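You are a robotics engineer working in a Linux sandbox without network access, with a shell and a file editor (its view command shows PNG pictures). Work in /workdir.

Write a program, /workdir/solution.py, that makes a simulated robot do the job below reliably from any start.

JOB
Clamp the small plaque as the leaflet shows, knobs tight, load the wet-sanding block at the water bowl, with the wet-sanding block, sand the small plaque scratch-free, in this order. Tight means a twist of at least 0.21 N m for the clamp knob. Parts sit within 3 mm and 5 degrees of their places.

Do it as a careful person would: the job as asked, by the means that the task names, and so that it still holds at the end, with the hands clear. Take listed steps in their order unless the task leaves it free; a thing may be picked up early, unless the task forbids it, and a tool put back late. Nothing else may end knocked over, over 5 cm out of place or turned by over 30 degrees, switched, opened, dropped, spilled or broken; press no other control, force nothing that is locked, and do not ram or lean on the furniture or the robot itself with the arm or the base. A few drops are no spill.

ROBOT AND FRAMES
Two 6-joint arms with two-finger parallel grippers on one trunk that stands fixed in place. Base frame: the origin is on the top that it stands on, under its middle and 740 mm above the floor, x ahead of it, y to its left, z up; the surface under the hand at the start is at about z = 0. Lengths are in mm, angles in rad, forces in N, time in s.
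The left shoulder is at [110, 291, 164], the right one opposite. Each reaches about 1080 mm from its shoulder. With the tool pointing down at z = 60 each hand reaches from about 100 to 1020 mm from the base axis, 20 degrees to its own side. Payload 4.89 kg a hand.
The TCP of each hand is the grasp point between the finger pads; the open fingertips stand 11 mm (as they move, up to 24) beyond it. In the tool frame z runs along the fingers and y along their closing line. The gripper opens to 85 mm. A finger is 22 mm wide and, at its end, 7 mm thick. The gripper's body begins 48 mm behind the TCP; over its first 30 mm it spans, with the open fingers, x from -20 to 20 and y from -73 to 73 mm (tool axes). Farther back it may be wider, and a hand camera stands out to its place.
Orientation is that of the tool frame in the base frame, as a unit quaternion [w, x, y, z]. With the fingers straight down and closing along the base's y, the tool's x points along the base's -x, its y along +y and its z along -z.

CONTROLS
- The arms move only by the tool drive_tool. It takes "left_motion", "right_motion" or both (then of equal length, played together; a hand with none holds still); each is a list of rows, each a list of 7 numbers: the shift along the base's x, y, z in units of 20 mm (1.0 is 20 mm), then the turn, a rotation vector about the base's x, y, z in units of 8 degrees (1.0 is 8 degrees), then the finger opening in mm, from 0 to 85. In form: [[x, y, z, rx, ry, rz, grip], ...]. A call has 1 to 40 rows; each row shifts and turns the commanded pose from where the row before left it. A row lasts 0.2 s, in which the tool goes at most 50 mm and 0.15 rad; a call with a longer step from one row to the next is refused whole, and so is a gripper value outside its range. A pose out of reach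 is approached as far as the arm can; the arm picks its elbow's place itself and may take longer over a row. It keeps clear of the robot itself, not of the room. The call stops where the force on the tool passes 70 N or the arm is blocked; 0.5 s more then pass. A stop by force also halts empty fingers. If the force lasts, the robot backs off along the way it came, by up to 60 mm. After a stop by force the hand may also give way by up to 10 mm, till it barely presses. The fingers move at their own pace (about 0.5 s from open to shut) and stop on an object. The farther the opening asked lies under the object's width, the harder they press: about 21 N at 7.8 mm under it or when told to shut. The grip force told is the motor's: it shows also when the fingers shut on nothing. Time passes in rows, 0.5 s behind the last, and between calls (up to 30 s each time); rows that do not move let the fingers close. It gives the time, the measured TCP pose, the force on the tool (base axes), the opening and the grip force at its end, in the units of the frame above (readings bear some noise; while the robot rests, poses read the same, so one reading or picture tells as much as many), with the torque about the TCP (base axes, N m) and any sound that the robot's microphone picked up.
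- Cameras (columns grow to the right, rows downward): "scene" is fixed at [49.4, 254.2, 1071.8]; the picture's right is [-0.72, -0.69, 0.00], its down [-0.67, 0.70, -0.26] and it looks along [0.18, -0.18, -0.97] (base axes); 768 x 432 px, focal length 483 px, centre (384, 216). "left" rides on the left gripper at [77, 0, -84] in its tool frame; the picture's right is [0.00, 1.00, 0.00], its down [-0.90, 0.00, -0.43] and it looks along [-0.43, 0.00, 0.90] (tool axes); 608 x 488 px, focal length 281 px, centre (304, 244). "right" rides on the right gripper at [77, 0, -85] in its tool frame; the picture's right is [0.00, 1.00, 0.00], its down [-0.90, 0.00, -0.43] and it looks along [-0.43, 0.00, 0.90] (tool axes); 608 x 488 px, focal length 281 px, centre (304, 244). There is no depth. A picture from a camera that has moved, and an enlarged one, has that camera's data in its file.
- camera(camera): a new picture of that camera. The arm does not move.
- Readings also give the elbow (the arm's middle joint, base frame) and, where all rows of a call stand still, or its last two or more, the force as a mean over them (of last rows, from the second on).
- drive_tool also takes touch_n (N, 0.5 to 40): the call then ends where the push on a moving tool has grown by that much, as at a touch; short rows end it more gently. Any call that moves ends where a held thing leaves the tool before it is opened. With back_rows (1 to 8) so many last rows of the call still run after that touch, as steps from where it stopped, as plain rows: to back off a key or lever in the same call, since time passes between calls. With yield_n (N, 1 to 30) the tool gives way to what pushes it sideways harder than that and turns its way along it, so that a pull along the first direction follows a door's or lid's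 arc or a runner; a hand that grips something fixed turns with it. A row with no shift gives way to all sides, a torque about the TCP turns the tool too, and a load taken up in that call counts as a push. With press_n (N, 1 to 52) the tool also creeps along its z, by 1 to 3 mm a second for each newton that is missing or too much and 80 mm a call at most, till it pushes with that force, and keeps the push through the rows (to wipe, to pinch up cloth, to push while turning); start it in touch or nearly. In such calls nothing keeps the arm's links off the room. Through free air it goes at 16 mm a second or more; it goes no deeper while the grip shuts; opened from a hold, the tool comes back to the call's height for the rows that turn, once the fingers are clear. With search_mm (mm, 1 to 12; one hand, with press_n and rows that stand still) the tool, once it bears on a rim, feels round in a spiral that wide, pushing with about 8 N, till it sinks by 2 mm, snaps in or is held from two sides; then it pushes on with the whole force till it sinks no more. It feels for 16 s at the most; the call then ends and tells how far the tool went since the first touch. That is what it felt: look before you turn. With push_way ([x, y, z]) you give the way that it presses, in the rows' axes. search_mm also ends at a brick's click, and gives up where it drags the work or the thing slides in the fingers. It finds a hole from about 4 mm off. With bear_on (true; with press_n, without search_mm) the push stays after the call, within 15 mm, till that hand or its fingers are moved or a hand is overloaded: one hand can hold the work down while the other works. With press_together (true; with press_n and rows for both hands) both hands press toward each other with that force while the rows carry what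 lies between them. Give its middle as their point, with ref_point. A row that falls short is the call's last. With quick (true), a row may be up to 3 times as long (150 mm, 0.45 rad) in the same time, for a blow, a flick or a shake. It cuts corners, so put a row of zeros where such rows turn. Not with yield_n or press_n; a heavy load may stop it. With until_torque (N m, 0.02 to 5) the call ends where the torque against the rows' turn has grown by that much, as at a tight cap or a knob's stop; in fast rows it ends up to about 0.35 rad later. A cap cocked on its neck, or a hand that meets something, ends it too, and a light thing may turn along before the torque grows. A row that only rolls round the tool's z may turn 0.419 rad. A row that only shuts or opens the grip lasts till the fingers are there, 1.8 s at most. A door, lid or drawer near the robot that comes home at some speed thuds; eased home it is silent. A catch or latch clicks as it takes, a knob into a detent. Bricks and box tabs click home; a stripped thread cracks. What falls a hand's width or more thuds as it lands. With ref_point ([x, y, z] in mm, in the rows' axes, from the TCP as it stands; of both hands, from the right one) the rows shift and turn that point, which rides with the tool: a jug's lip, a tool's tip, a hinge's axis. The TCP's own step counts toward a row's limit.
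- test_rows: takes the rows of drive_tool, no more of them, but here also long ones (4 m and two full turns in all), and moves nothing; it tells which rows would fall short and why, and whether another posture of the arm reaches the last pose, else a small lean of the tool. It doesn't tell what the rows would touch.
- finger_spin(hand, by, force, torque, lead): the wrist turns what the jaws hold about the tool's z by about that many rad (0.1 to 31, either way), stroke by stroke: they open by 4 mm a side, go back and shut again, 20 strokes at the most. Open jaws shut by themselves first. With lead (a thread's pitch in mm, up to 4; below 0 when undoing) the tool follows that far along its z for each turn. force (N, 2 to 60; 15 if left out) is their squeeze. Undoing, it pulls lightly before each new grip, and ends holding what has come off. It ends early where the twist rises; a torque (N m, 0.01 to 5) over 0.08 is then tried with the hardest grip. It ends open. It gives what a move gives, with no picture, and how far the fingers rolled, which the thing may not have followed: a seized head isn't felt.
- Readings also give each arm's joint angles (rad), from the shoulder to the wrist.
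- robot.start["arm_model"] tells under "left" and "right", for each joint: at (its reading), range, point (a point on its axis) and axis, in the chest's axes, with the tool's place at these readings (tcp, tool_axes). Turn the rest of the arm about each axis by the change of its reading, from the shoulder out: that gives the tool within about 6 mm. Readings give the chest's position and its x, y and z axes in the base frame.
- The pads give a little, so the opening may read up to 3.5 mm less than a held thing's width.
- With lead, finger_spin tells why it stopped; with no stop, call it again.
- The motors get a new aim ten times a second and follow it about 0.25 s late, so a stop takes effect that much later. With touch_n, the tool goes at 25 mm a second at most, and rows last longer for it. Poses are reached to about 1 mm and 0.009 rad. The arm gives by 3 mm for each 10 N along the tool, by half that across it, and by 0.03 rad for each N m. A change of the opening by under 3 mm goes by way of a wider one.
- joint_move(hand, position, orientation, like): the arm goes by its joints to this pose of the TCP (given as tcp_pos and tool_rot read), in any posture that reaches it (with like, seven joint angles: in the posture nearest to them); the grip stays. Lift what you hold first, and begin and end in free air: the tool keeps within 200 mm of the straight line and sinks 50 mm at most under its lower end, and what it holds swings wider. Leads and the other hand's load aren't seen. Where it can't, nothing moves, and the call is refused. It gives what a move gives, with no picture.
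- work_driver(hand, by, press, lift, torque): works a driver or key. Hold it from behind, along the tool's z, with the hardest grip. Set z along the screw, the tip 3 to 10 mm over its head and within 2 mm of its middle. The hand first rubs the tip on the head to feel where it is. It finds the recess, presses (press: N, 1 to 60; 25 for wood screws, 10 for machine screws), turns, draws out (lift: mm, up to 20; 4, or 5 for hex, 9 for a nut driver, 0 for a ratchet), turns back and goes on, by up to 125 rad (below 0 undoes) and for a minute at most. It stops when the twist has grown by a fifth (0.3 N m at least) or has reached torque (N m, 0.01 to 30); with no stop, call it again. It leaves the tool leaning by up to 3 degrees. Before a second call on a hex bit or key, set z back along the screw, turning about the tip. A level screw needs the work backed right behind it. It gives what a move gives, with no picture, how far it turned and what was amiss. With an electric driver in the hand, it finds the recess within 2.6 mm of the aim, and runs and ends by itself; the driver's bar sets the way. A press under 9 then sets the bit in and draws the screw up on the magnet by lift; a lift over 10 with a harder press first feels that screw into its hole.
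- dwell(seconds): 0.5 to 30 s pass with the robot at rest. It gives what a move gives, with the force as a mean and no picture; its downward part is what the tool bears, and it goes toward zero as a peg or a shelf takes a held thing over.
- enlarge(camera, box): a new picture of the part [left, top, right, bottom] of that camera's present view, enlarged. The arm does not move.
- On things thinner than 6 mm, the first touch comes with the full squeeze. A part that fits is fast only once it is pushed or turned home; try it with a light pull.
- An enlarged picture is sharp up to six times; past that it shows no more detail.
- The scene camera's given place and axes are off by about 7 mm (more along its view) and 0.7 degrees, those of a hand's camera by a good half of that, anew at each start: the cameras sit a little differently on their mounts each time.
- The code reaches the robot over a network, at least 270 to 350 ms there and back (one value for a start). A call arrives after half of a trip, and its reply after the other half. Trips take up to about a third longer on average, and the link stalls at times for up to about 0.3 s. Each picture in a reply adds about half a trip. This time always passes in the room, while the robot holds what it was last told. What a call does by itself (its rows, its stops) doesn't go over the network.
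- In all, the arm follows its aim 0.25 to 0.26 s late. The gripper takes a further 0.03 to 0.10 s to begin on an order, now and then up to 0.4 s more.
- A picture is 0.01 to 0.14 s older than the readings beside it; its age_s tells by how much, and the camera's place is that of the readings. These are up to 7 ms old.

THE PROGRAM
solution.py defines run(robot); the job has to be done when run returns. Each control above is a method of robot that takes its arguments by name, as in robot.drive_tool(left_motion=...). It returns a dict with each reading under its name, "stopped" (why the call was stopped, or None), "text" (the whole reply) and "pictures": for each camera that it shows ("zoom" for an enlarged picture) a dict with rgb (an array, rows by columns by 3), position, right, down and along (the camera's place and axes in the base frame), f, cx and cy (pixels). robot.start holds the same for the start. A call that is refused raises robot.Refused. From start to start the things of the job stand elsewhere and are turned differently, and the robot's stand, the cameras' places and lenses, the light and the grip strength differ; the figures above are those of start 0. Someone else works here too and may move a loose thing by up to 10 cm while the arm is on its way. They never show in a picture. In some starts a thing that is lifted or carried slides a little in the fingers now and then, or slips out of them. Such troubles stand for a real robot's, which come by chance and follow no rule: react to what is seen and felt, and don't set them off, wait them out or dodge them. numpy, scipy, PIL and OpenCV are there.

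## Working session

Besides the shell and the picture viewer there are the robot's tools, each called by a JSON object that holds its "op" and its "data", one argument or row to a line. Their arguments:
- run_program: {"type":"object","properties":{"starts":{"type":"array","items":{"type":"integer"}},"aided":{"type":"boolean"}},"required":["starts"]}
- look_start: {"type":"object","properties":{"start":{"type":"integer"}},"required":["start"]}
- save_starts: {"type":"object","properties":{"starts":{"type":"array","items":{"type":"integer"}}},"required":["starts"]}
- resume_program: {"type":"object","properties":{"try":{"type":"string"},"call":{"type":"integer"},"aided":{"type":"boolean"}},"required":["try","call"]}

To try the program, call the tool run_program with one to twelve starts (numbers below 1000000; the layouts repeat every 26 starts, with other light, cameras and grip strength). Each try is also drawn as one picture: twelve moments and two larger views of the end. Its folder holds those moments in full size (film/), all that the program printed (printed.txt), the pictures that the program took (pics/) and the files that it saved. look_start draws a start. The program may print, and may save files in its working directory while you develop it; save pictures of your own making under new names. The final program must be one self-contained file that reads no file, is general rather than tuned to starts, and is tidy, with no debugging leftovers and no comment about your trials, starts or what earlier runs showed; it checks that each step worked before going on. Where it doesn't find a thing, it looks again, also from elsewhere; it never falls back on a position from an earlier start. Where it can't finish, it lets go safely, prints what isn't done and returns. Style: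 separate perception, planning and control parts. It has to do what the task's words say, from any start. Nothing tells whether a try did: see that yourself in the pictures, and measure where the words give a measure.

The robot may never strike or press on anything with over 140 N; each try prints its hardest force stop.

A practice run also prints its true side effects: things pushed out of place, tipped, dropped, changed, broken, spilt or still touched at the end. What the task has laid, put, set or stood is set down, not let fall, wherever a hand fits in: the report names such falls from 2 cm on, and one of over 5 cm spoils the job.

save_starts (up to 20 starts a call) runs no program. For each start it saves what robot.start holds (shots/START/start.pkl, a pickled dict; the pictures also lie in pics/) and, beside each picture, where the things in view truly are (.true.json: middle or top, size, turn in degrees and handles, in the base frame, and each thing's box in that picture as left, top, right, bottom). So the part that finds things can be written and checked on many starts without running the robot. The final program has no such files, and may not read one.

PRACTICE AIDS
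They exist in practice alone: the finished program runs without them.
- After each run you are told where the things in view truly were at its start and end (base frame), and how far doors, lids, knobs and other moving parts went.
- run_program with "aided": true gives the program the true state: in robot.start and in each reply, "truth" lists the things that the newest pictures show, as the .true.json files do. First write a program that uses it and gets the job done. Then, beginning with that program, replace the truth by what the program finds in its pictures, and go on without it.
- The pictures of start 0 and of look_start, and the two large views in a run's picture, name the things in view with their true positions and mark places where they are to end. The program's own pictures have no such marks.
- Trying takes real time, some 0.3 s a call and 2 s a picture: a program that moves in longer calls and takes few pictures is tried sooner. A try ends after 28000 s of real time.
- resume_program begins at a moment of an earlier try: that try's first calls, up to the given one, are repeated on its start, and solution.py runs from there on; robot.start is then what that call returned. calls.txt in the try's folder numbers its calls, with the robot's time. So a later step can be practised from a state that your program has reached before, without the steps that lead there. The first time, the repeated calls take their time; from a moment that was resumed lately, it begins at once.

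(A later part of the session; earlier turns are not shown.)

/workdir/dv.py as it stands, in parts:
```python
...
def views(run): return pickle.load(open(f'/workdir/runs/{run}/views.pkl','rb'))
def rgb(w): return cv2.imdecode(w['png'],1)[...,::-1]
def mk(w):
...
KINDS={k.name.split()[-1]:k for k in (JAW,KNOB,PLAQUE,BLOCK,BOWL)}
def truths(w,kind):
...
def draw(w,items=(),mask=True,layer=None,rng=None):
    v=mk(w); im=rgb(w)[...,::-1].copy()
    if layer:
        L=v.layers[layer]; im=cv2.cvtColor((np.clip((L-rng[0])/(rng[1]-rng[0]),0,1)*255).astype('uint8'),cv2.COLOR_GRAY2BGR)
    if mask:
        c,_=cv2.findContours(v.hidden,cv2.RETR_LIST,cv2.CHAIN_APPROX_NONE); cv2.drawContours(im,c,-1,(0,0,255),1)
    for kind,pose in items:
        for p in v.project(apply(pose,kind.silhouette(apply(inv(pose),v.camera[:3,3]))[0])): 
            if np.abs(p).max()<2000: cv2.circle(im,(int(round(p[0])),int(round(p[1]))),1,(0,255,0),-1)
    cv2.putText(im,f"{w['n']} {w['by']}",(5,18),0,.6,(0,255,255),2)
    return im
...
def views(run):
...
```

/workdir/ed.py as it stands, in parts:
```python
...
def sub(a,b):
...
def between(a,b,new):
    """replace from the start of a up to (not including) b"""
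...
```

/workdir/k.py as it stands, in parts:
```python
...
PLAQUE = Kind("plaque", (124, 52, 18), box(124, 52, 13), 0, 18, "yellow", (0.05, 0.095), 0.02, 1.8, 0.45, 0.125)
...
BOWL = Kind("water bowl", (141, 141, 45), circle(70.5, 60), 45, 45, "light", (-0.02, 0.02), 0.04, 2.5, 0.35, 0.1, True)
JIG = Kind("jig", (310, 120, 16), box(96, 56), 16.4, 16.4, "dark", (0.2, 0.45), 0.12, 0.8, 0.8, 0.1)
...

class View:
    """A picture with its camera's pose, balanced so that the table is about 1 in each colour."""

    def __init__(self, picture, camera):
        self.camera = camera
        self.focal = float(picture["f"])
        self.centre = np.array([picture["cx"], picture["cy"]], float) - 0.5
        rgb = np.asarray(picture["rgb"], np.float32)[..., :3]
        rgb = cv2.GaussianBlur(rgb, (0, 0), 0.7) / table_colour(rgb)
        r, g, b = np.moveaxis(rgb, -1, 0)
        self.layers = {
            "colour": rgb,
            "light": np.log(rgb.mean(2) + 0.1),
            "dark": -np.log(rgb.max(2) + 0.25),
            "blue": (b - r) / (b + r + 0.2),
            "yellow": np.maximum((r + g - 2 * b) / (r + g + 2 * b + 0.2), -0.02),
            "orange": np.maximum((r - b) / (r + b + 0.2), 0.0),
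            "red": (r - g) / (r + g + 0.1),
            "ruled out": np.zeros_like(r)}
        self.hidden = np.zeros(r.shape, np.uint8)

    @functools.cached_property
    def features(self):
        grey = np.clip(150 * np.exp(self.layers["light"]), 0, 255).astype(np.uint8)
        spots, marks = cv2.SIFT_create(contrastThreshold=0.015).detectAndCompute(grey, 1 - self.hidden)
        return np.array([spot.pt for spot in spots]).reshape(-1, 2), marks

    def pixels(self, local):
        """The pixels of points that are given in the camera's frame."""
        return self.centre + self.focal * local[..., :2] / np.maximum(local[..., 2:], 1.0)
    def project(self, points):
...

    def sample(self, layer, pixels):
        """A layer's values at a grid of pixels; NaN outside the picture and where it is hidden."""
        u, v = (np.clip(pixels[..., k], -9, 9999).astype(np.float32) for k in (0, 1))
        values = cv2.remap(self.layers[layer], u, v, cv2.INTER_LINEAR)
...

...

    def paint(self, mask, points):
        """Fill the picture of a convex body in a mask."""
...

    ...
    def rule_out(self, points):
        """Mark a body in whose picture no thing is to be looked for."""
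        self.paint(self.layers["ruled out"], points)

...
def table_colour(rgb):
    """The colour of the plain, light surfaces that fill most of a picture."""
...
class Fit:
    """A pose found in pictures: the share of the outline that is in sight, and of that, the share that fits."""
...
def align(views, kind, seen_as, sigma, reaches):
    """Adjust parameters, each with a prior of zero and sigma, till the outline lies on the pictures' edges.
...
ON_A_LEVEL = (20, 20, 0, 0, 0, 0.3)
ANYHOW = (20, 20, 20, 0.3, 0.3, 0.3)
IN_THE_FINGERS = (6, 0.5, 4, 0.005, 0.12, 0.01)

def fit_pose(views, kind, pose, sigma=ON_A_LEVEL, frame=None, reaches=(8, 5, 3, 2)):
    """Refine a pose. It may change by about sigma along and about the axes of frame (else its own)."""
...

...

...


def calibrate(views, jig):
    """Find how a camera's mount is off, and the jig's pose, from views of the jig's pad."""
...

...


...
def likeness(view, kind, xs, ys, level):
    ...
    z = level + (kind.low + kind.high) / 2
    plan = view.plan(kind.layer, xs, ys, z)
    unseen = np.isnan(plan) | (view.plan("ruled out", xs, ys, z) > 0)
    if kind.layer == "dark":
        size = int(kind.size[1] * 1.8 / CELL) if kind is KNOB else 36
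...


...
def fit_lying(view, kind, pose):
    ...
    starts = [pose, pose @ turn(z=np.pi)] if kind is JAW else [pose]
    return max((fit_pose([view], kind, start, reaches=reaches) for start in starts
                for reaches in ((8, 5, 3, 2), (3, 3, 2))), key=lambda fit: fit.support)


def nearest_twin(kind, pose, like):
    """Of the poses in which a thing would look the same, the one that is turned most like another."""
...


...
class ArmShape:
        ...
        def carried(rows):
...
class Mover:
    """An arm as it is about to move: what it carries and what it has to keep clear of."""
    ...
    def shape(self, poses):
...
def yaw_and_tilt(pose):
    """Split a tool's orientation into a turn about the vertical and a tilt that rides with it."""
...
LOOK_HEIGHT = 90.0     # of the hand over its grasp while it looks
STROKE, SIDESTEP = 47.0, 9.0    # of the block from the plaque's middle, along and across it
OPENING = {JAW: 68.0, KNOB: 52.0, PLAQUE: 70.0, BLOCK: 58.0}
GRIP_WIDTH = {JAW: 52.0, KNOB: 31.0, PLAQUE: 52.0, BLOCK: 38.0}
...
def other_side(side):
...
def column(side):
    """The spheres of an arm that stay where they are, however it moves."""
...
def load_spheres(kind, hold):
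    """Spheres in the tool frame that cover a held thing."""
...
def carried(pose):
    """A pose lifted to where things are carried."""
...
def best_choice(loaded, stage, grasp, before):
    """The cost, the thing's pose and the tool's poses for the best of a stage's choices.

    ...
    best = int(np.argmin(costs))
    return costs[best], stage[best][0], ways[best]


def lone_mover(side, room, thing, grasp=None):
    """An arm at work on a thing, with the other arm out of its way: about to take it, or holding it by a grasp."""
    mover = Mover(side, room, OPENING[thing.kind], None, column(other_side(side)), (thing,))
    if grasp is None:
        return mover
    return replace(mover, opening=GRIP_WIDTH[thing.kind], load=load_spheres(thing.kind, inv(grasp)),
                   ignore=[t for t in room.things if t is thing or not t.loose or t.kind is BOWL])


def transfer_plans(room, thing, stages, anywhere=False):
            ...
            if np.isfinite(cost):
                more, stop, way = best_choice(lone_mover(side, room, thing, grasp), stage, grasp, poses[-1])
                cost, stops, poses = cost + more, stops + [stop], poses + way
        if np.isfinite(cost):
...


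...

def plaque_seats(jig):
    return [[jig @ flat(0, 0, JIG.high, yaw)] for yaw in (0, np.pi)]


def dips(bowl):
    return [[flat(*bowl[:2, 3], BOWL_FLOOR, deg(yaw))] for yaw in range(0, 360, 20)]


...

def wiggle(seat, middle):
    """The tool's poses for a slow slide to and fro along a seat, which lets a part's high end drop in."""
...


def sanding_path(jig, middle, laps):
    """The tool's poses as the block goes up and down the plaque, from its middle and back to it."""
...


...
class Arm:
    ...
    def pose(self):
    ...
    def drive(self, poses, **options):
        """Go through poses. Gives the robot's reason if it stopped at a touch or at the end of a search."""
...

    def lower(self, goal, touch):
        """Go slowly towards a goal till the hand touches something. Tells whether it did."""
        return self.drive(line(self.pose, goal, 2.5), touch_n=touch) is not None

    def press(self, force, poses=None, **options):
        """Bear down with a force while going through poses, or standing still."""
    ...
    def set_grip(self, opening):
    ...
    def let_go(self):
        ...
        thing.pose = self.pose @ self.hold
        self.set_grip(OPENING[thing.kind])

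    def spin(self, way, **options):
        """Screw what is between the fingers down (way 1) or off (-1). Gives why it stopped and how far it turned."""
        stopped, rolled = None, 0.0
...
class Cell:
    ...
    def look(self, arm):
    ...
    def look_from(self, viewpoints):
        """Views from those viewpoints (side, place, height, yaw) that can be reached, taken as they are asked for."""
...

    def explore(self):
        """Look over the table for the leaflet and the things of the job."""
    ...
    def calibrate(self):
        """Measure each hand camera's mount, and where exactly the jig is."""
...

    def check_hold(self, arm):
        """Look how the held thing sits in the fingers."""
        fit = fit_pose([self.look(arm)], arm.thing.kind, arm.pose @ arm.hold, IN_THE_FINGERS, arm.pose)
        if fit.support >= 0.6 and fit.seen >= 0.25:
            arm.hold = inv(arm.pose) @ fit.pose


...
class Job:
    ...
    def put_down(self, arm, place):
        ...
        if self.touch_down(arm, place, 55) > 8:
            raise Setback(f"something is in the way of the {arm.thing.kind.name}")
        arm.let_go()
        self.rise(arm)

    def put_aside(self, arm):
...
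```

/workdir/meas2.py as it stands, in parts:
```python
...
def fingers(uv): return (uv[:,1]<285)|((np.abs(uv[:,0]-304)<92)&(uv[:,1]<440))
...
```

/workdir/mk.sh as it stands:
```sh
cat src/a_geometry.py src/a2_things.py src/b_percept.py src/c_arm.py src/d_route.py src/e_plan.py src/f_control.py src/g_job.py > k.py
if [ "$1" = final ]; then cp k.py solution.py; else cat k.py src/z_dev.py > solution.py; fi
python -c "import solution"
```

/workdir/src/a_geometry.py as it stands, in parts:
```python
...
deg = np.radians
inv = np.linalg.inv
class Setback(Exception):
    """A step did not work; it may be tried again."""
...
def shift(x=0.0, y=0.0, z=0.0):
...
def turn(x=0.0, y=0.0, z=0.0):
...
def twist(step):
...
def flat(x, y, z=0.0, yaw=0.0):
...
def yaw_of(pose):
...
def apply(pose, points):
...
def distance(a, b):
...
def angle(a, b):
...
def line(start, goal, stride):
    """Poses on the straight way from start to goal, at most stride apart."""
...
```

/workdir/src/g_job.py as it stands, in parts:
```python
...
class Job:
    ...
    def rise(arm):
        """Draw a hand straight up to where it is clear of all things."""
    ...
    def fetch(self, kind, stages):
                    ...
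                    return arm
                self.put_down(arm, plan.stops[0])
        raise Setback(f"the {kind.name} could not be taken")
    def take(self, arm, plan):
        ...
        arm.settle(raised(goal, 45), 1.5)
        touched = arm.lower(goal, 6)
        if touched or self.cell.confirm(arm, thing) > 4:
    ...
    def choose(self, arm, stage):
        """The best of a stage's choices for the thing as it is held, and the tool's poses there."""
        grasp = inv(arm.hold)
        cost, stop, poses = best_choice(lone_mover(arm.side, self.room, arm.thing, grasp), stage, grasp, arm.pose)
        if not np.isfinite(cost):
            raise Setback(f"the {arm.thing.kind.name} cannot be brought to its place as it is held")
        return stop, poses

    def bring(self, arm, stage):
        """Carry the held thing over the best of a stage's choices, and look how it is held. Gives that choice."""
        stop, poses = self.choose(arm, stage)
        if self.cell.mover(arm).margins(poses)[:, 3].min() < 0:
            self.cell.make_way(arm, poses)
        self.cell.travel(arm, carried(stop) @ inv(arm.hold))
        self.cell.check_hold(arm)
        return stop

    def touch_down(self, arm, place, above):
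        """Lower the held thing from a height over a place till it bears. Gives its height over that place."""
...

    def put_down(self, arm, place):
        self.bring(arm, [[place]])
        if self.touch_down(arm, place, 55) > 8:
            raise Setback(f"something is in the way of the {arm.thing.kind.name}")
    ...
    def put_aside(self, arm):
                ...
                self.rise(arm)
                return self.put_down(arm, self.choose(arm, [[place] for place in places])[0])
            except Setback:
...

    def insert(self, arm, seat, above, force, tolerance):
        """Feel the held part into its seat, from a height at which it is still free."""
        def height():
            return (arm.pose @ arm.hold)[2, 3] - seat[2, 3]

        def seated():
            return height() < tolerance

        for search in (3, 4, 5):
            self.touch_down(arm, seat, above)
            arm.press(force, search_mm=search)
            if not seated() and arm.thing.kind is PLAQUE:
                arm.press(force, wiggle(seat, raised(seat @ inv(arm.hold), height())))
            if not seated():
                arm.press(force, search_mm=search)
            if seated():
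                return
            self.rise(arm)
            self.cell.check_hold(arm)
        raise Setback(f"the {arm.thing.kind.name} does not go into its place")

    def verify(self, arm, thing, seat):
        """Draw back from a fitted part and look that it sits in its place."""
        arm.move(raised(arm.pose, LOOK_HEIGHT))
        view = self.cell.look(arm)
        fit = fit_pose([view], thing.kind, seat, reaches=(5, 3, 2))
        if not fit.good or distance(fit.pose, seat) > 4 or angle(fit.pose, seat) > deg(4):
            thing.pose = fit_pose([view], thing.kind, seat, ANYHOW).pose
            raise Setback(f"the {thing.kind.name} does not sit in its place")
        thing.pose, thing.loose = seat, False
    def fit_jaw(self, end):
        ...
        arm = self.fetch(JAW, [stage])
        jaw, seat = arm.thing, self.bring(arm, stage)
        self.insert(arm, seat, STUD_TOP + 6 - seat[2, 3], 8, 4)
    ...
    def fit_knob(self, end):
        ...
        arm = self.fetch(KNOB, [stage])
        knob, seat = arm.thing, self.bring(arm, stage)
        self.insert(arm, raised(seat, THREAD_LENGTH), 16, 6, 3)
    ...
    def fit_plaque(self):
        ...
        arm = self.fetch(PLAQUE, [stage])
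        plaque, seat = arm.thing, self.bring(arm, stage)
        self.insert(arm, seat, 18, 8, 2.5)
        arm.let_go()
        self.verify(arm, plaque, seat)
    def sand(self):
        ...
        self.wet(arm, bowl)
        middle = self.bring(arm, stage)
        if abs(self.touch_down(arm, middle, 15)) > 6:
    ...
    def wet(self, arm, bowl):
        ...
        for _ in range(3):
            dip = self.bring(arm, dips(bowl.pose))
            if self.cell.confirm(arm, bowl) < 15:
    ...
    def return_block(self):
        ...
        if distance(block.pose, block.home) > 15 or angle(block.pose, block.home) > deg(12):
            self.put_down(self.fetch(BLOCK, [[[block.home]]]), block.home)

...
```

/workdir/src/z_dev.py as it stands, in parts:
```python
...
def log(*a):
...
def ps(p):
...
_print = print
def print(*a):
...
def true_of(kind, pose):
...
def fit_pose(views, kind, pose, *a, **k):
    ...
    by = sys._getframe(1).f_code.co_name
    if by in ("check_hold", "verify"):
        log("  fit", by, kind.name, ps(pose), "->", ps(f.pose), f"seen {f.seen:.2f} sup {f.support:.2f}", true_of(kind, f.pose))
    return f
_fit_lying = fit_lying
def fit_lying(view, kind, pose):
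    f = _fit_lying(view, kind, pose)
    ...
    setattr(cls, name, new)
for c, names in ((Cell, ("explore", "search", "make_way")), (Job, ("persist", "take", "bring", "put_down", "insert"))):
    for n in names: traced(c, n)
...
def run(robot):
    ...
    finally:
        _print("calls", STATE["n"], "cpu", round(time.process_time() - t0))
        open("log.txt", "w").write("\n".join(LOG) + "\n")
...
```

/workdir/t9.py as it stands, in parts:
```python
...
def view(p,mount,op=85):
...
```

View /workdir/v/a.png

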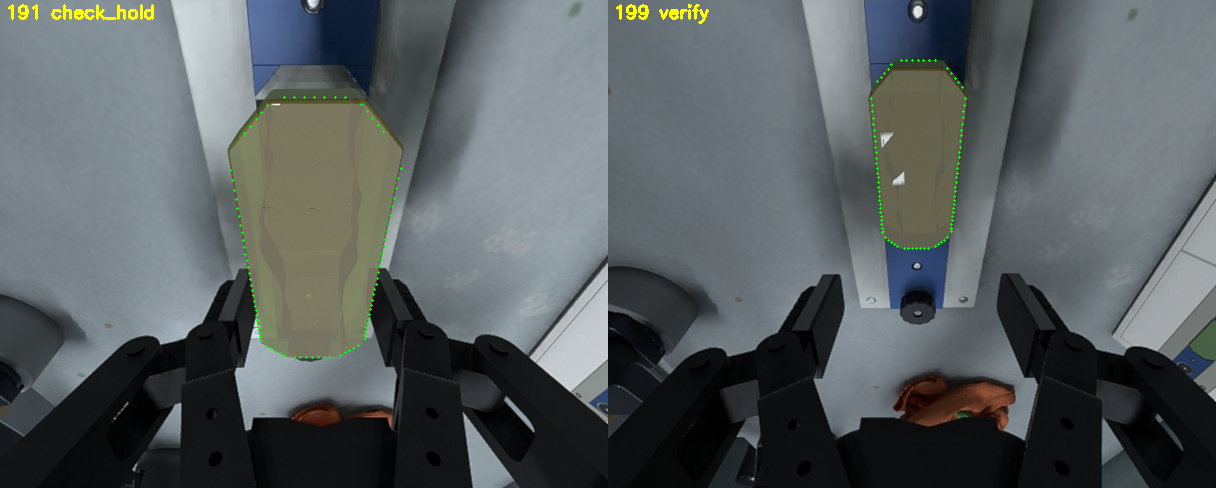

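```bash
cd /workdir && cat > e3.py <<'EOF'
from ed import *
sub('''class View:
''','''LAYERS = {
    "colour": lambda r, g, b: np.stack([r, g, b], -1),
    "light": lambda r, g, b: np.log((r + g + b) / 3 + 0.1),
    "dark": lambda r, g, b: -np.log(np.max([r, g, b], axis=0) + 0.25),
    "blue": lambda r, g, b: (b - r) / (b + r + 0.2),
    "yellow": lambda r, g, b: np.maximum((r + g - 2 * b) / (r + g + 2 * b + 0.2), -0.02),
    "orange": lambda r, g, b: np.maximum((r - b) / (r + b + 0.2), 0.0),
    "red": lambda r, g, b: (r - g) / (r + g + 0.1)}


class View:
''')
between('''        rgb = cv2.GaussianBlur(rgb, (0, 0), 0.7)''','''    @functools.cached_property''','''        self.rgb = cv2.GaussianBlur(rgb, (0, 0), 0.7) / table_colour(rgb)
        self.hidden, self.ruled_out = np.zeros((2, *rgb.shape[:2]), np.uint8)

''')
sub('''np.clip(150 * np.exp(self.layers["light"]), 0, 255)''','''np.clip(150 * (self.rgb.mean(2) + 0.1), 0, 255)''')
between('''    def sample(self, layer, pixels):''','''    def paint(''','''    def sample(self, layer, pixels, skip=0):
        """A layer's values at a grid of pixels; NaN outside the picture, where it is hidden and in the mask skip."""
        u, v = (np.clip(pixels[..., k], -9, 9999).astype(np.float32) for k in (0, 1))
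        values = LAYERS[layer](*np.moveaxis(cv2.remap(self.rgb, u, v, cv2.INTER_LINEAR), -1, 0))
        values[cv2.remap(self.hidden | skip, u, v, cv2.INTER_NEAREST, borderValue=1) > 0] = np.nan
        return values

    def plan(self, layer, xs, ys, z, frame=np.eye(4), skip=0):
        """A layer as it would look from straight above, on a level at height z; rows run along y."""
        x, y = np.meshgrid(xs, ys)
        return self.sample(layer, self.project(apply(frame, np.stack([x, y, np.full_like(x, z)], -1))), skip)

''')
sub('self.paint(self.layers["ruled out"], points)','self.paint(self.ruled_out, points)')
sub('''    plan = view.plan(kind.layer, xs, ys, z)
    unseen = np.isnan(plan) | (view.plan("ruled out", xs, ys, z) > 0)
''','''    plan = view.plan(kind.layer, xs, ys, z, skip=view.ruled_out)
    unseen = np.isnan(plan)
''')
sub('''    return max((fit_pose([view], kind, start, reaches=reaches) for start in starts
                for reaches in ((8, 5, 3, 2), (3, 3, 2))), key=lambda fit: fit.support)
''','''    return max((fit_pose([view], kind, start) for start in starts), key=lambda fit: fit.support)
''')
between('''def fit_pose(views''','''def calibrate(views''','''def fit_pose(views, kind, pose, sigma=ON_A_LEVEL, frame=None):
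    """Refine a pose. It may change by about sigma along and about the axes of frame (else its own)."""
    frame = pose if frame is None else frame
    rest = inv(frame) @ pose
    cameras = [inv(view.camera) @ frame for view in views]

    def seen_as(step):
        moved = twist(step) @ rest
        return [camera @ moved for camera in cameras]

    near, far = (align(views, kind, seen_as, sigma, reaches) for reaches in ((2, 2, 2), (8, 5, 3, 2)))
    step, seen, support = max(near, far, key=lambda result: result[2])
    return Fit(kind, frame @ twist(step) @ rest, seen, support)


''')
between('''        view = self.cell.look(arm)
        fit = fit_pose([view], thing.kind, seat''','''            raise Setback(f"the {thing.kind.name} does not sit''','''        views = [self.cell.look(arm), *self.cell.look_across(arm, seat)]
        fit = fit_pose(views, thing.kind, seat, ANYHOW)
        if not fit.good or distance(fit.pose, seat) > 4 or angle(fit.pose, seat) > deg(4):
            thing.pose = fit.pose
''')
sub('''    def explore(self):''','''    def look_across(self, arm, pose):
        """A view of a place from a quarter turn further round than the hand stands, if it can be had."""
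        yaws = yaw_and_tilt(arm.pose)[0] + deg([90, -90, 180])
        return list(itertools.islice(self.look_from((arm.side, pose[:2, 3], pose[2, 3] + 130, yaw) for yaw in yaws), 1))

    def explore(self):''')
sub('''    mover = Mover(side, room, OPENING[thing.kind], None, column(other_side(side)), (thing,))
    if grasp is None:
        return mover
    return replace(mover, opening=GRIP_WIDTH[thing.kind], load=load_spheres(thing.kind, inv(grasp)),
                   ignore=[t for t in room.things if t is thing or not t.loose or t.kind is BOWL])
''','''    mover = Mover(side, room, OPENING[thing.kind], None, column(other_side(side)), (thing,))
    if grasp is not None:
        mover = replace(mover, opening=GRIP_WIDTH[thing.kind], load=load_spheres(thing.kind, inv(grasp)))
    if grasp is not None or thing.pose[2, 3] > 3:
        mover.ignore = [t for t in room.things if t is thing or not t.loose or t.kind is BOWL]
    return mover
''')
between('''def plaque_seats(jig):''','''def dips(''','''def plaque_seats(jig):
    """Each choice holds the seat, and the plaque tilted so that its heel can be set down inside the jaws."""
    seats = [jig @ flat(0, 0, JIG.high, yaw) for yaw in (0, np.pi)]
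    return [[seat, seat @ HEEL @ shift(6) @ turn(y=-HEEL_TILT) @ inv(HEEL)] for seat in seats]


''')
sub('''STROKE, SIDESTEP =''','''HEEL = shift(-PLAQUE.size[0] / 2)    # the lower edge of the plaque's end that goes in first
HEEL_TILT = deg(8)
STROKE, SIDESTEP =''')
between('''def wiggle(''','''def sanding_path''','')
between('''    def insert(self''','''    def verify(''','''    def insert(self, arm, seat, above, force, tolerance):
        """Feel the held part onto its stud, from a height at which it is still free."""
        for search in (3, 4, 5):
            self.touch_down(arm, seat, above)
            for _ in range(2):
                arm.press(force, search_mm=search)
                if (arm.pose @ arm.hold)[2, 3] - seat[2, 3] < tolerance:
                    return
            self.rise(arm)
            self.cell.check_hold(arm)
        raise Setback(f"the {arm.thing.kind.name} does not go into its place")

    def lay_in(self, arm, seat, tilted):
        """Set the plaque's heel down, slide it home into that jaw, and lower the other end."""
        if self.touch_down(arm, tilted, 22) > 7:
            raise Setback("the plaque's heel does not come down between the jaws")
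        arm.feel(seat @ shift(-14, 0, 1) @ inv(seat) @ arm.pose, 4, 1.0)
        heel = seat @ shift(*(inv(seat) @ arm.pose @ arm.hold @ HEEL)[:3, 3])
        arm.feel(heel @ shift(-1) @ inv(HEEL) @ inv(arm.hold), 8, 1.0)
        arm.press(6)

''')
sub('''        self.insert(arm, seat, 18, 8, 2.5)
''','''        self.lay_in(arm, seat, tilted)
''')
sub('''plaque, seat = arm.thing, self.bring(arm, stage)''','''plaque, (seat, tilted) = arm.thing, self.bring(arm, stage)''')
sub('''jaw, seat = arm.thing, self.bring(arm, stage)''','''jaw, seat = arm.thing, self.bring(arm, stage)[0]''')
sub('''knob, seat = arm.thing, self.bring(arm, stage)''','''knob, seat = arm.thing, self.bring(arm, stage)[0]''')
sub('''middle = self.bring(arm, stage)''','''middle = self.bring(arm, stage)[0]''')
sub('''dip = self.bring(arm, dips(bowl.pose))''','''dip = self.bring(arm, dips(bowl.pose))[0]''')
sub('''return costs[best], stage[best][0], ways[best]''','''return costs[best], stage[best], ways[best]''')
sub('''"""The cost, the thing's pose and the tool's poses for the best of a stage's choices.''','''"""The best of a stage's choices: its cost, the choice itself and the tool's poses for it.''')
sub('''more, stop, way = best_choice(''','''more, choice, way = best_choice(''')
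sub('''stops + [stop], poses + way''','''stops + choice[:1], poses + way''')
sub('''cost, stop, poses = best_choice(''','''cost, choice, poses = best_choice(''')
sub('''        return stop, poses
''','''        return choice, poses
''')
sub('''stop, poses = self.choose(arm, stage)''','''choice, poses = self.choose(arm, stage)''')
sub('''carried(stop) @ inv(arm.hold))
        self.cell.check_hold(arm)
        return stop
''','''carried(choice[0]) @ inv(arm.hold))
        self.cell.check_hold(arm)
        return choice
''')
sub('''self.put_down(arm, self.choose(arm, [[place] for place in places])[0])''','''self.put_down(arm, places)''')
sub('''    def put_down(self, arm, place):
        self.bring(arm, [[place]])
''','''    def put_down(self, arm, places):
        """Set the held thing down at the handiest of some places."""
        place = self.bring(arm, [[place] for place in places])[0]
''')
sub('self.put_down(arm, plan.stops[0])','self.put_down(arm, plan.stops[:1])')
sub('[[[block.home]]]), block.home)','[[[block.home]]]), [block.home])')
sub('''    def lower(self, goal, touch):''','''    def feel(self, goal, touch, stride=2.5):''')
sub('self.drive(line(self.pose, goal, 2.5), touch_n=touch)','self.drive(line(self.pose, goal, stride), touch_n=touch)')
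import re
s=open('src/g_job.py').read().replace('arm.lower(','arm.feel('); open('src/g_job.py','w').write(s)
sub('''    def press(self, force, poses=None''','''    def press(self, force, poses=None''')
sub('("persist", "take", "bring", "put_down", "insert")','("persist", "take", "bring", "put_down", "insert", "lay_in")')
sub('''_print("calls", STATE["n"], "cpu", round(time.process_time() - t0))''','''log("calls", STATE["n"], "cpu", round(time.process_time() - t0), "MB", __import__("resource").getrusage(0).ru_maxrss // 1024)''')
EOF
python e3.py; sh mk.sh; sed -i 's/L=v.layers\[layer\]/L=LAYERS[layer](*np.moveaxis(v.rgb,-1,0))/' dv.py
cat > t24.py <<'EOF'
# in-hand fits against the truth
from dv import *
import time
R={}
for run in sorted(glob.glob('runs/019_*')+glob.glob('runs/022_*')):
    if not glob.glob(run+'/views.pkl'): continue
    for w in views(run[5:]):
        if w['by']!='check_hold': continue
        kind=KINDS[w['held'].split()[-1]]; p=w['tool']@w['hold']
        T=truths(w,kind)
        if not T: continue
        mid=lambda q:apply(q,[0,0,kind.size[2]/2])
        t=min(T,key=lambda t:distance(t,p))
        f=fit_pose([mk(w)],kind,p,IN_THE_FINGERS,w['tool'])
        e0,e1=(w['tool'][:3,:3].T@(mid(q)-mid(t)) for q in (p,f.pose))
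        R.setdefault(kind.name,[]).append([*e0,*e1,f.support])
        if abs(e1[0])>1.8 or f.support<0.75: print(run[5:],w['n'],kind.name,e0,e1,round(f.support,2))
for k_,v in R.items():
    v=np.array(v); print(k_,len(v),'rms prior',np.sqrt((v[:,:3]**2).mean(0)),'fit',np.sqrt((v[:,3:6]**2).mean(0)),'max',np.abs(v[:,3:6]).max(0),v[:,6].min())
EOF
python t24.py
```

```text
!! BETWEEN FAILED 2 'def fit_pose(views'
019_start0 192 plaque [-0.16  0.33 -0.2 ] [-2.12  0.44  0.31] 0.88
019_start0 213 sanding block [ 0.25  0.73 -0.25] [-1.91  0.8   2.78] 1.0
019_start1 185 plaque [-1.03  0.16  0.1 ] [-1.89  0.58 -0.16] 0.86
019_start2 100 jig jaw [-1.29 -0.14 -0.39] [-2.07  0.5   0.05] 0.9
019_start24 111 jig jaw [-0.88  0.59 -0.21] [-2.26  0.19  0.36] 0.95
022_start32 212 sanding block [ 0.09 -0.42  0.12] [ 1.95 -0.22 -1.37] 0.96
022_start32 238 sanding block [ 1.36 -0.06 -0.47] [ 1.86 -0.35 -0.99] 0.96
022_start34 255 sanding block [ 1.5  -0.35  0.17] [ 3.3  -0.69 -0.94] 1.0
022_start34 274 sanding block [-0.23  0.11  0.32] [ 1.87 -0.09 -1.27] 1.0
022_start36 111 jig jaw [-1.02  0.27  0.07] [-2.78  0.01  1.03] 0.93
022_start36 211 sanding block [ 0.2  -0.41  0.14] [ 1.82 -0.53 -0.78] 1.0
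022_start36 221 sanding block [ 4.01 -0.08 -8.14] [ 2.22 -0.17 -0.65] 1.0
022_start41 191 plaque [-2.09 -0.41 -1.81] [-0.46 -0.24 -6.07] 0.38
jig jaw 30 rms prior [1.1  0.38 0.78] fit [1.02 0.49 0.63] max [2.78 0.98 1.69] 0.8833333333333333
clamp knob 30 rms prior [1.03 0.45 0.74] fit [0.52 0.53 0.8 ] max [1.02 1.22 1.8 ] 0.8636363636363636
plaque 15 rms prior [0.99 0.25 1.92] fit [1.18 0.47 1.77] max [2.12 0.83 6.07] 0.375
sanding block 60 rms prior [1.05 0.47 1.89] fit [1.02 0.55 1.15] max [3.3  1.24 2.78] 0.9615384615384616
```

```bash
cd /workdir && cat > e4.py <<'EOF'
from ed import *
between('''def fit_pose(views, kind, pose, sigma''','''def calibrate(views''','''def fit_pose(views, kind, pose, sigma=ON_A_LEVEL, frame=None):
    """Refine a pose. It may change by about sigma along and about the axes of frame (else its own)."""
    frame = pose if frame is None else frame
    rest = inv(frame) @ pose
    cameras = [inv(view.camera) @ frame for view in views]

    def seen_as(step):
        moved = twist(step) @ rest
        return [camera @ moved for camera in cameras]

    near, far = (align(views, kind, seen_as, sigma, reaches) for reaches in ((2, 2, 2), (8, 5, 3, 2)))
    step, seen, support = max(near, far, key=lambda result: result[2])
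    return Fit(kind, frame @ twist(step) @ rest, seen, support)


''')
EOF
python e4.py; sh mk.sh; python t24.py; grep "persist lay" -A32 runs/022_start41/log.txt | cut -c1-200; grep -B3 -A6 "^221 camera" runs/022_start36/log.txt | cut -c1-200
```

```text
019_start0 213 sanding block [ 0.25  0.73 -0.25] [-1.91  0.8   2.77] 1.0
019_start1 185 plaque [-1.03  0.16  0.1 ] [-1.92  0.58 -0.14] 0.86
019_start2 100 jig jaw [-1.29 -0.14 -0.39] [-2.07  0.5   0.05] 0.9
019_start24 111 jig jaw [-0.88  0.59 -0.21] [-2.26  0.19  0.36] 0.95
019_start7 206 sanding block [ 0.73 -0.49 -0.16] [ 2.01 -0.13 -1.62] 1.0
022_start32 212 sanding block [ 0.09 -0.42  0.12] [ 2.64 -0.16 -1.91] 1.0
022_start32 238 sanding block [ 1.36 -0.06 -0.47] [ 2.45 -0.28 -1.52] 1.0
022_start34 255 sanding block [ 1.5  -0.35  0.17] [ 2.74 -0.73 -0.51] 1.0
022_start34 411 sanding block [ 0.18 -0.46  0.05] [ 1.84 -0.66 -0.86] 1.0
022_start36 111 jig jaw [-1.02  0.27  0.07] [-2.78  0.01  1.03] 0.93
022_start36 211 sanding block [ 0.2  -0.41  0.14] [ 2.25 -0.58 -1.07] 1.0
022_start36 221 sanding block [ 4.01 -0.08 -8.14] [ 2.38 -0.09 -0.83] 1.0
022_start41 191 plaque [-2.09 -0.41 -1.81] [-0.46 -0.24 -6.07] 0.38
jig jaw 30 rms prior [1.1  0.38 0.78] fit [1.03 0.49 0.62] max [2.78 0.98 1.69] 0.9
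clamp knob 30 rms prior [1.03 0.45 0.74] fit [0.52 0.53 0.77] max [1.05 1.23 1.61] 0.8636363636363636
plaque 15 rms prior [0.99 0.25 1.92] fit [0.94 0.47 1.71] max [1.92 0.83 6.07] 0.375
sanding block 60 rms prior [1.05 0.47 1.89] fit [1.07 0.55 1.17] max [2.74 1.24 2.77] 1.0
>> persist lay the plaque between the jaws 
>> take right plaque cost 8.1 RELAY grasp (48.4,-0.0,27.4|-180.0|-0.0,-24.0)
>> make_way right 
176 t751 drive l 15  (240.0,464.1,679.4|60.1|-0.1,0.2) f [-0.2, 0.8, -0.4] w 85.0 
177 t753 drive r 1  (195.7,-18.4,115.6|16.1|-0.1,-0.2) f [-0.9, 0.3, -0.5] w 70.3 
178 test right right hand would fall short: row 8, 9, 10, 11 (row 8: the arm would meet the robot's body; short by 29.0 mm and 0.035 rad; another posture of the arm reaches the last pose)
180 t760 drive r 14  (-9.5,286.2,118.0|1.5|0.1,-24.1) f [0.4, -0.9, 0.8] w 70.3 
181 camera right
  fit confirm plaque (38.9,288.9,0.0|-178.4|0.0,0.0) -> (36.6,284.6,0.0|-177.9|0.0,0.0) seen 1.00 sup 1.00 true [36.0, 285.0, 9.0] -178.0 0 mid [ 36.6 284.6   9. ]
183 t766 drive r 4  (-12.9,283.0,73.0|2.1|0.1,-23.9) f [0.3, 0.1, -0.4] w 70.3 
184 t771 drive r 19 {'touch_n': 6} (-10.7,283.4,27.2|2.1|-0.3,-24.4) f [-0.4, -0.9, -0.8] w 70.3 
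185 camera right
  fit confirm plaque (36.6,284.6,0.0|-177.9|0.0,0.0) -> (37.2,284.1,0.0|-177.7|0.0,0.0) seen 1.00 sup 1.00 true [36.0, 285.0, 9.0] -178.0 0 mid [ 37.2 284.1   9. ]
186 t775 drive r 1  (-11.3,282.5,27.4|2.6|0.2,-23.9) f [-0.7, 0.1, -0.5] w 70.3 
187 t777 drive r 1  (-11.1,282.1,27.8|2.6|0.0,-23.8) f [0.5, 0.3, 0.4] w 52.1 
188 t780 drive r 6  (-11.2,282.8,99.2|2.7|0.0,-23.5) f [-0.7, 0.0, -2.2] w 52.1 
>> put_down right 
>> bring right 
190 t786 drive r 13  (159.7,-92.8,100.2|-90.3|0.3,-23.9) f [0.7, 0.9, -0.6] w 52.1 
191 camera right
  fit check_hold plaque (159.6,-141.2,72.5|89.7|-0.3,0.1) -> (159.8,-137.9,75.7|90.1|-0.2,-0.2) seen 0.53 sup 0.38 true [160.0, -140.0, 79.0] 90.0 3 mid [ 159.7 -137.9   84.7]
192 t790 drive r 2  (161.6,-91.6,82.7|-89.8|-0.5,-23.8) f [-0.1, -1.2, -1.2] w 52.1 
193 t791 drive r 1  (159.7,-91.8,82.1|-90.2|0.3,-23.7) f [-1.2, 0.1, -0.5] w 52.1 
194 t793 drive r 1  (159.9,-91.8,83.1|-90.2|0.3,-23.7) f [0.8, -0.1, -0.9] w 52.1 
195 t799 drive r 26 {'touch_n': 3} (159.9,-91.3,32.9|-90.0|-0.2,-24.0) f [-0.6, 0.3, -0.8] w 52.1 stopped in row 23 (right hand): the force on the tool changed by as much as was asked
196 t801 drive r 1  (159.9,-91.4,32.9|-89.8|-0.5,-23.7) f [0.2, -0.1, 0.1] w 70.5 
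197 t805 drive r 8  (159.2,-92.3,117.0|-89.9|-0.4,-23.6) f [0.3, -0.4, 0.3] w 70.5 
>> take right plaque cost 0.0 grasp (0.0,0.0,24.7|0.0|0.0,0.0)
>> make_way right 
199 t814 drive r 28  (159.0,-138.3,119.3|90.2|0.3,-0.2) f [0.0, -0.3, 0.9] w 70.5 
200 camera right
  fit confirm plaque (159.8,-139.7,5.3|90.0|0.2,0.2) -> (159.7,-139.3,5.3|89.7|0.2,0.2) seen 1.00 sup 0.79 true [160.0, -139.0, 9.0] 90.0 0 mid [ 159.7 -139.3   14.3]
202 t819 drive r 4  (160.2,-138.2,75.2|89.8|0.1,0.2) f [-0.4, -0.2, 0.1] w 70.5 
218 t845 drive l 6  (260.2,548.6,111.9|19.6|0.0,12.2) f [0.3, 0.5, -0.3] w 38.1 
>> bring left 
220 t850 drive l 11  (300.4,206.2,113.6|0.0|-0.3,12.0) f [0.5, 0.0, -1.1] w 38.1 
221 camera left
  fit check_hold sanding block (294.8,205.9,73.8|0.2|-0.3,-0.1) -> (295.4,205.7,66.1|0.3|-0.3,-1.2) seen 0.54 sup 1.00 true [297.0, 206.0, 86.0] 180.0 1 mid [295.  205.8  87.1]
222 t854 drive l 2  (301.6,205.0,96.1|-0.1|-0.0,13.2) f [-0.5, 0.8, 0.4] w 38.1 
223 t856 drive l 1  (300.0,205.3,97.2|-0.1|-0.0,13.2) f [-0.8, 1.0, -0.7] w 38.1 
224 t858 drive l 1  (301.7,205.1,97.8|-0.1|-0.0,13.1) f [0.7, -0.5, 0.3] w 38.1 
225 t859 drive l 1  (300.5,204.2,96.1|-0.6|0.0,13.1) f [0.2, 0.1, 0.3] w 38.1 
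226 t861 drive l 1  (300.9,205.7,96.6|-0.1|-0.0,13.1) f [-0.6, 0.7, 0.4] w 38.1 
```

```bash
cd /workdir && cat > e5.py <<'EOF'
from ed import *
between('''    def check_hold(self, arm):''',None,'''    def check_hold(self, arm):
        """Look how the held thing sits in the fingers."""
        fit = fit_held(self.look(arm), arm.thing.kind, arm.pose, arm.hold)
        if fit.good:
            arm.hold = inv(arm.pose) @ fit.pose
''')
sub('''def nearest_twin(''','''def fit_held(view, kind, tool, hold):
    """The best fit of a thing that may have slid or swung between the fingers."""
    fits = []
    for aside, out, swing in itertools.product((0, -9, 9), (0, 8), deg([0, -7, 7, -15, 15])):
        fits.append(fit_pose([view], kind, tool @ shift(aside, 0, out) @ turn(y=swing) @ hold, IN_THE_FINGERS, tool))
        if fits[-1].good and fits[-1].support >= 0.85:
            break
    return max(fits, key=lambda fit: fit.merit)


def nearest_twin(''')
sub('''            raise Setback(f"something is in the way of the {arm.thing.kind.name}")
        arm.let_go()
''','''            raise Setback(f"something is in the way of the {arm.thing.kind.name}")
        thing = arm.let_go()
        thing.pose = flat(*thing.pose[:2, 3], 0, yaw_of(thing.pose))
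''')
sub('''        self.set_grip(OPENING[thing.kind])

    def spin''','''        self.set_grip(OPENING[thing.kind])
        return thing

    def spin''')
sub('''    if by in ("check_hold", "verify"):''','''    if by in ("verify",):''')
sub('''_fit_lying = fit_lying
''','''_fit_held = fit_held
def fit_held(view, kind, tool, hold):
    f = _fit_held(view, kind, tool, hold)
    log("  fit check_hold", kind.name, ps(tool @ hold), "->", ps(f.pose), f"seen {f.seen:.2f} sup {f.support:.2f}", true_of(kind, f.pose))
    return f
_fit_lying = fit_lying
''')
EOF
python e5.py; sh mk.sh; sed -i "s/f=fit_pose(\[mk(w)\],kind,p,IN_THE_FINGERS,w\['tool'\])/f=fit_held(mk(w),kind,w['tool'],w['hold'])/" t24.py; python t24.py | tail -6
cat > t23.py <<'EOF'
from dv import *
ims=[]
for run,n in (('022_start41',191),('019_start1',185)):
  for w in views(run):
    if w['n']==n:
        v=mk(w); f=fit_held(v,PLAQUE,w['tool'],w['hold']); print(f.support)
        ims.append(draw(w,[(PLAQUE,f.pose)],mask=False))
cv2.imwrite('v/a.png',np.hstack(ims))
EOF
python t23.py
```

```text
022_start36 221 sanding block [ 4.01 -0.08 -8.14] [ 2.38 -0.09 -0.83] 1.0
022_start41 191 plaque [-2.09 -0.41 -1.81] [ -1.35  -0.3  -12.23] 0.56
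jig jaw 30 rms prior [1.1  0.38 0.78] fit [1.03 0.49 0.64] max [2.78 0.98 1.69] 0.9
clamp knob 30 rms prior [1.03 0.45 0.74] fit [0.52 0.53 0.77] max [1.05 1.23 1.61] 0.8636363636363636
plaque 15 rms prior [0.99 0.25 1.92] fit [1.   0.47 3.26] max [ 1.92  0.83 12.23] 0.5609756097560976
sanding block 60 rms prior [1.05 0.47 1.89] fit [1.11 0.55 1.19] max [2.74 1.24 2.77] 1.0
0.5609756097560976
0.8627450980392157
```

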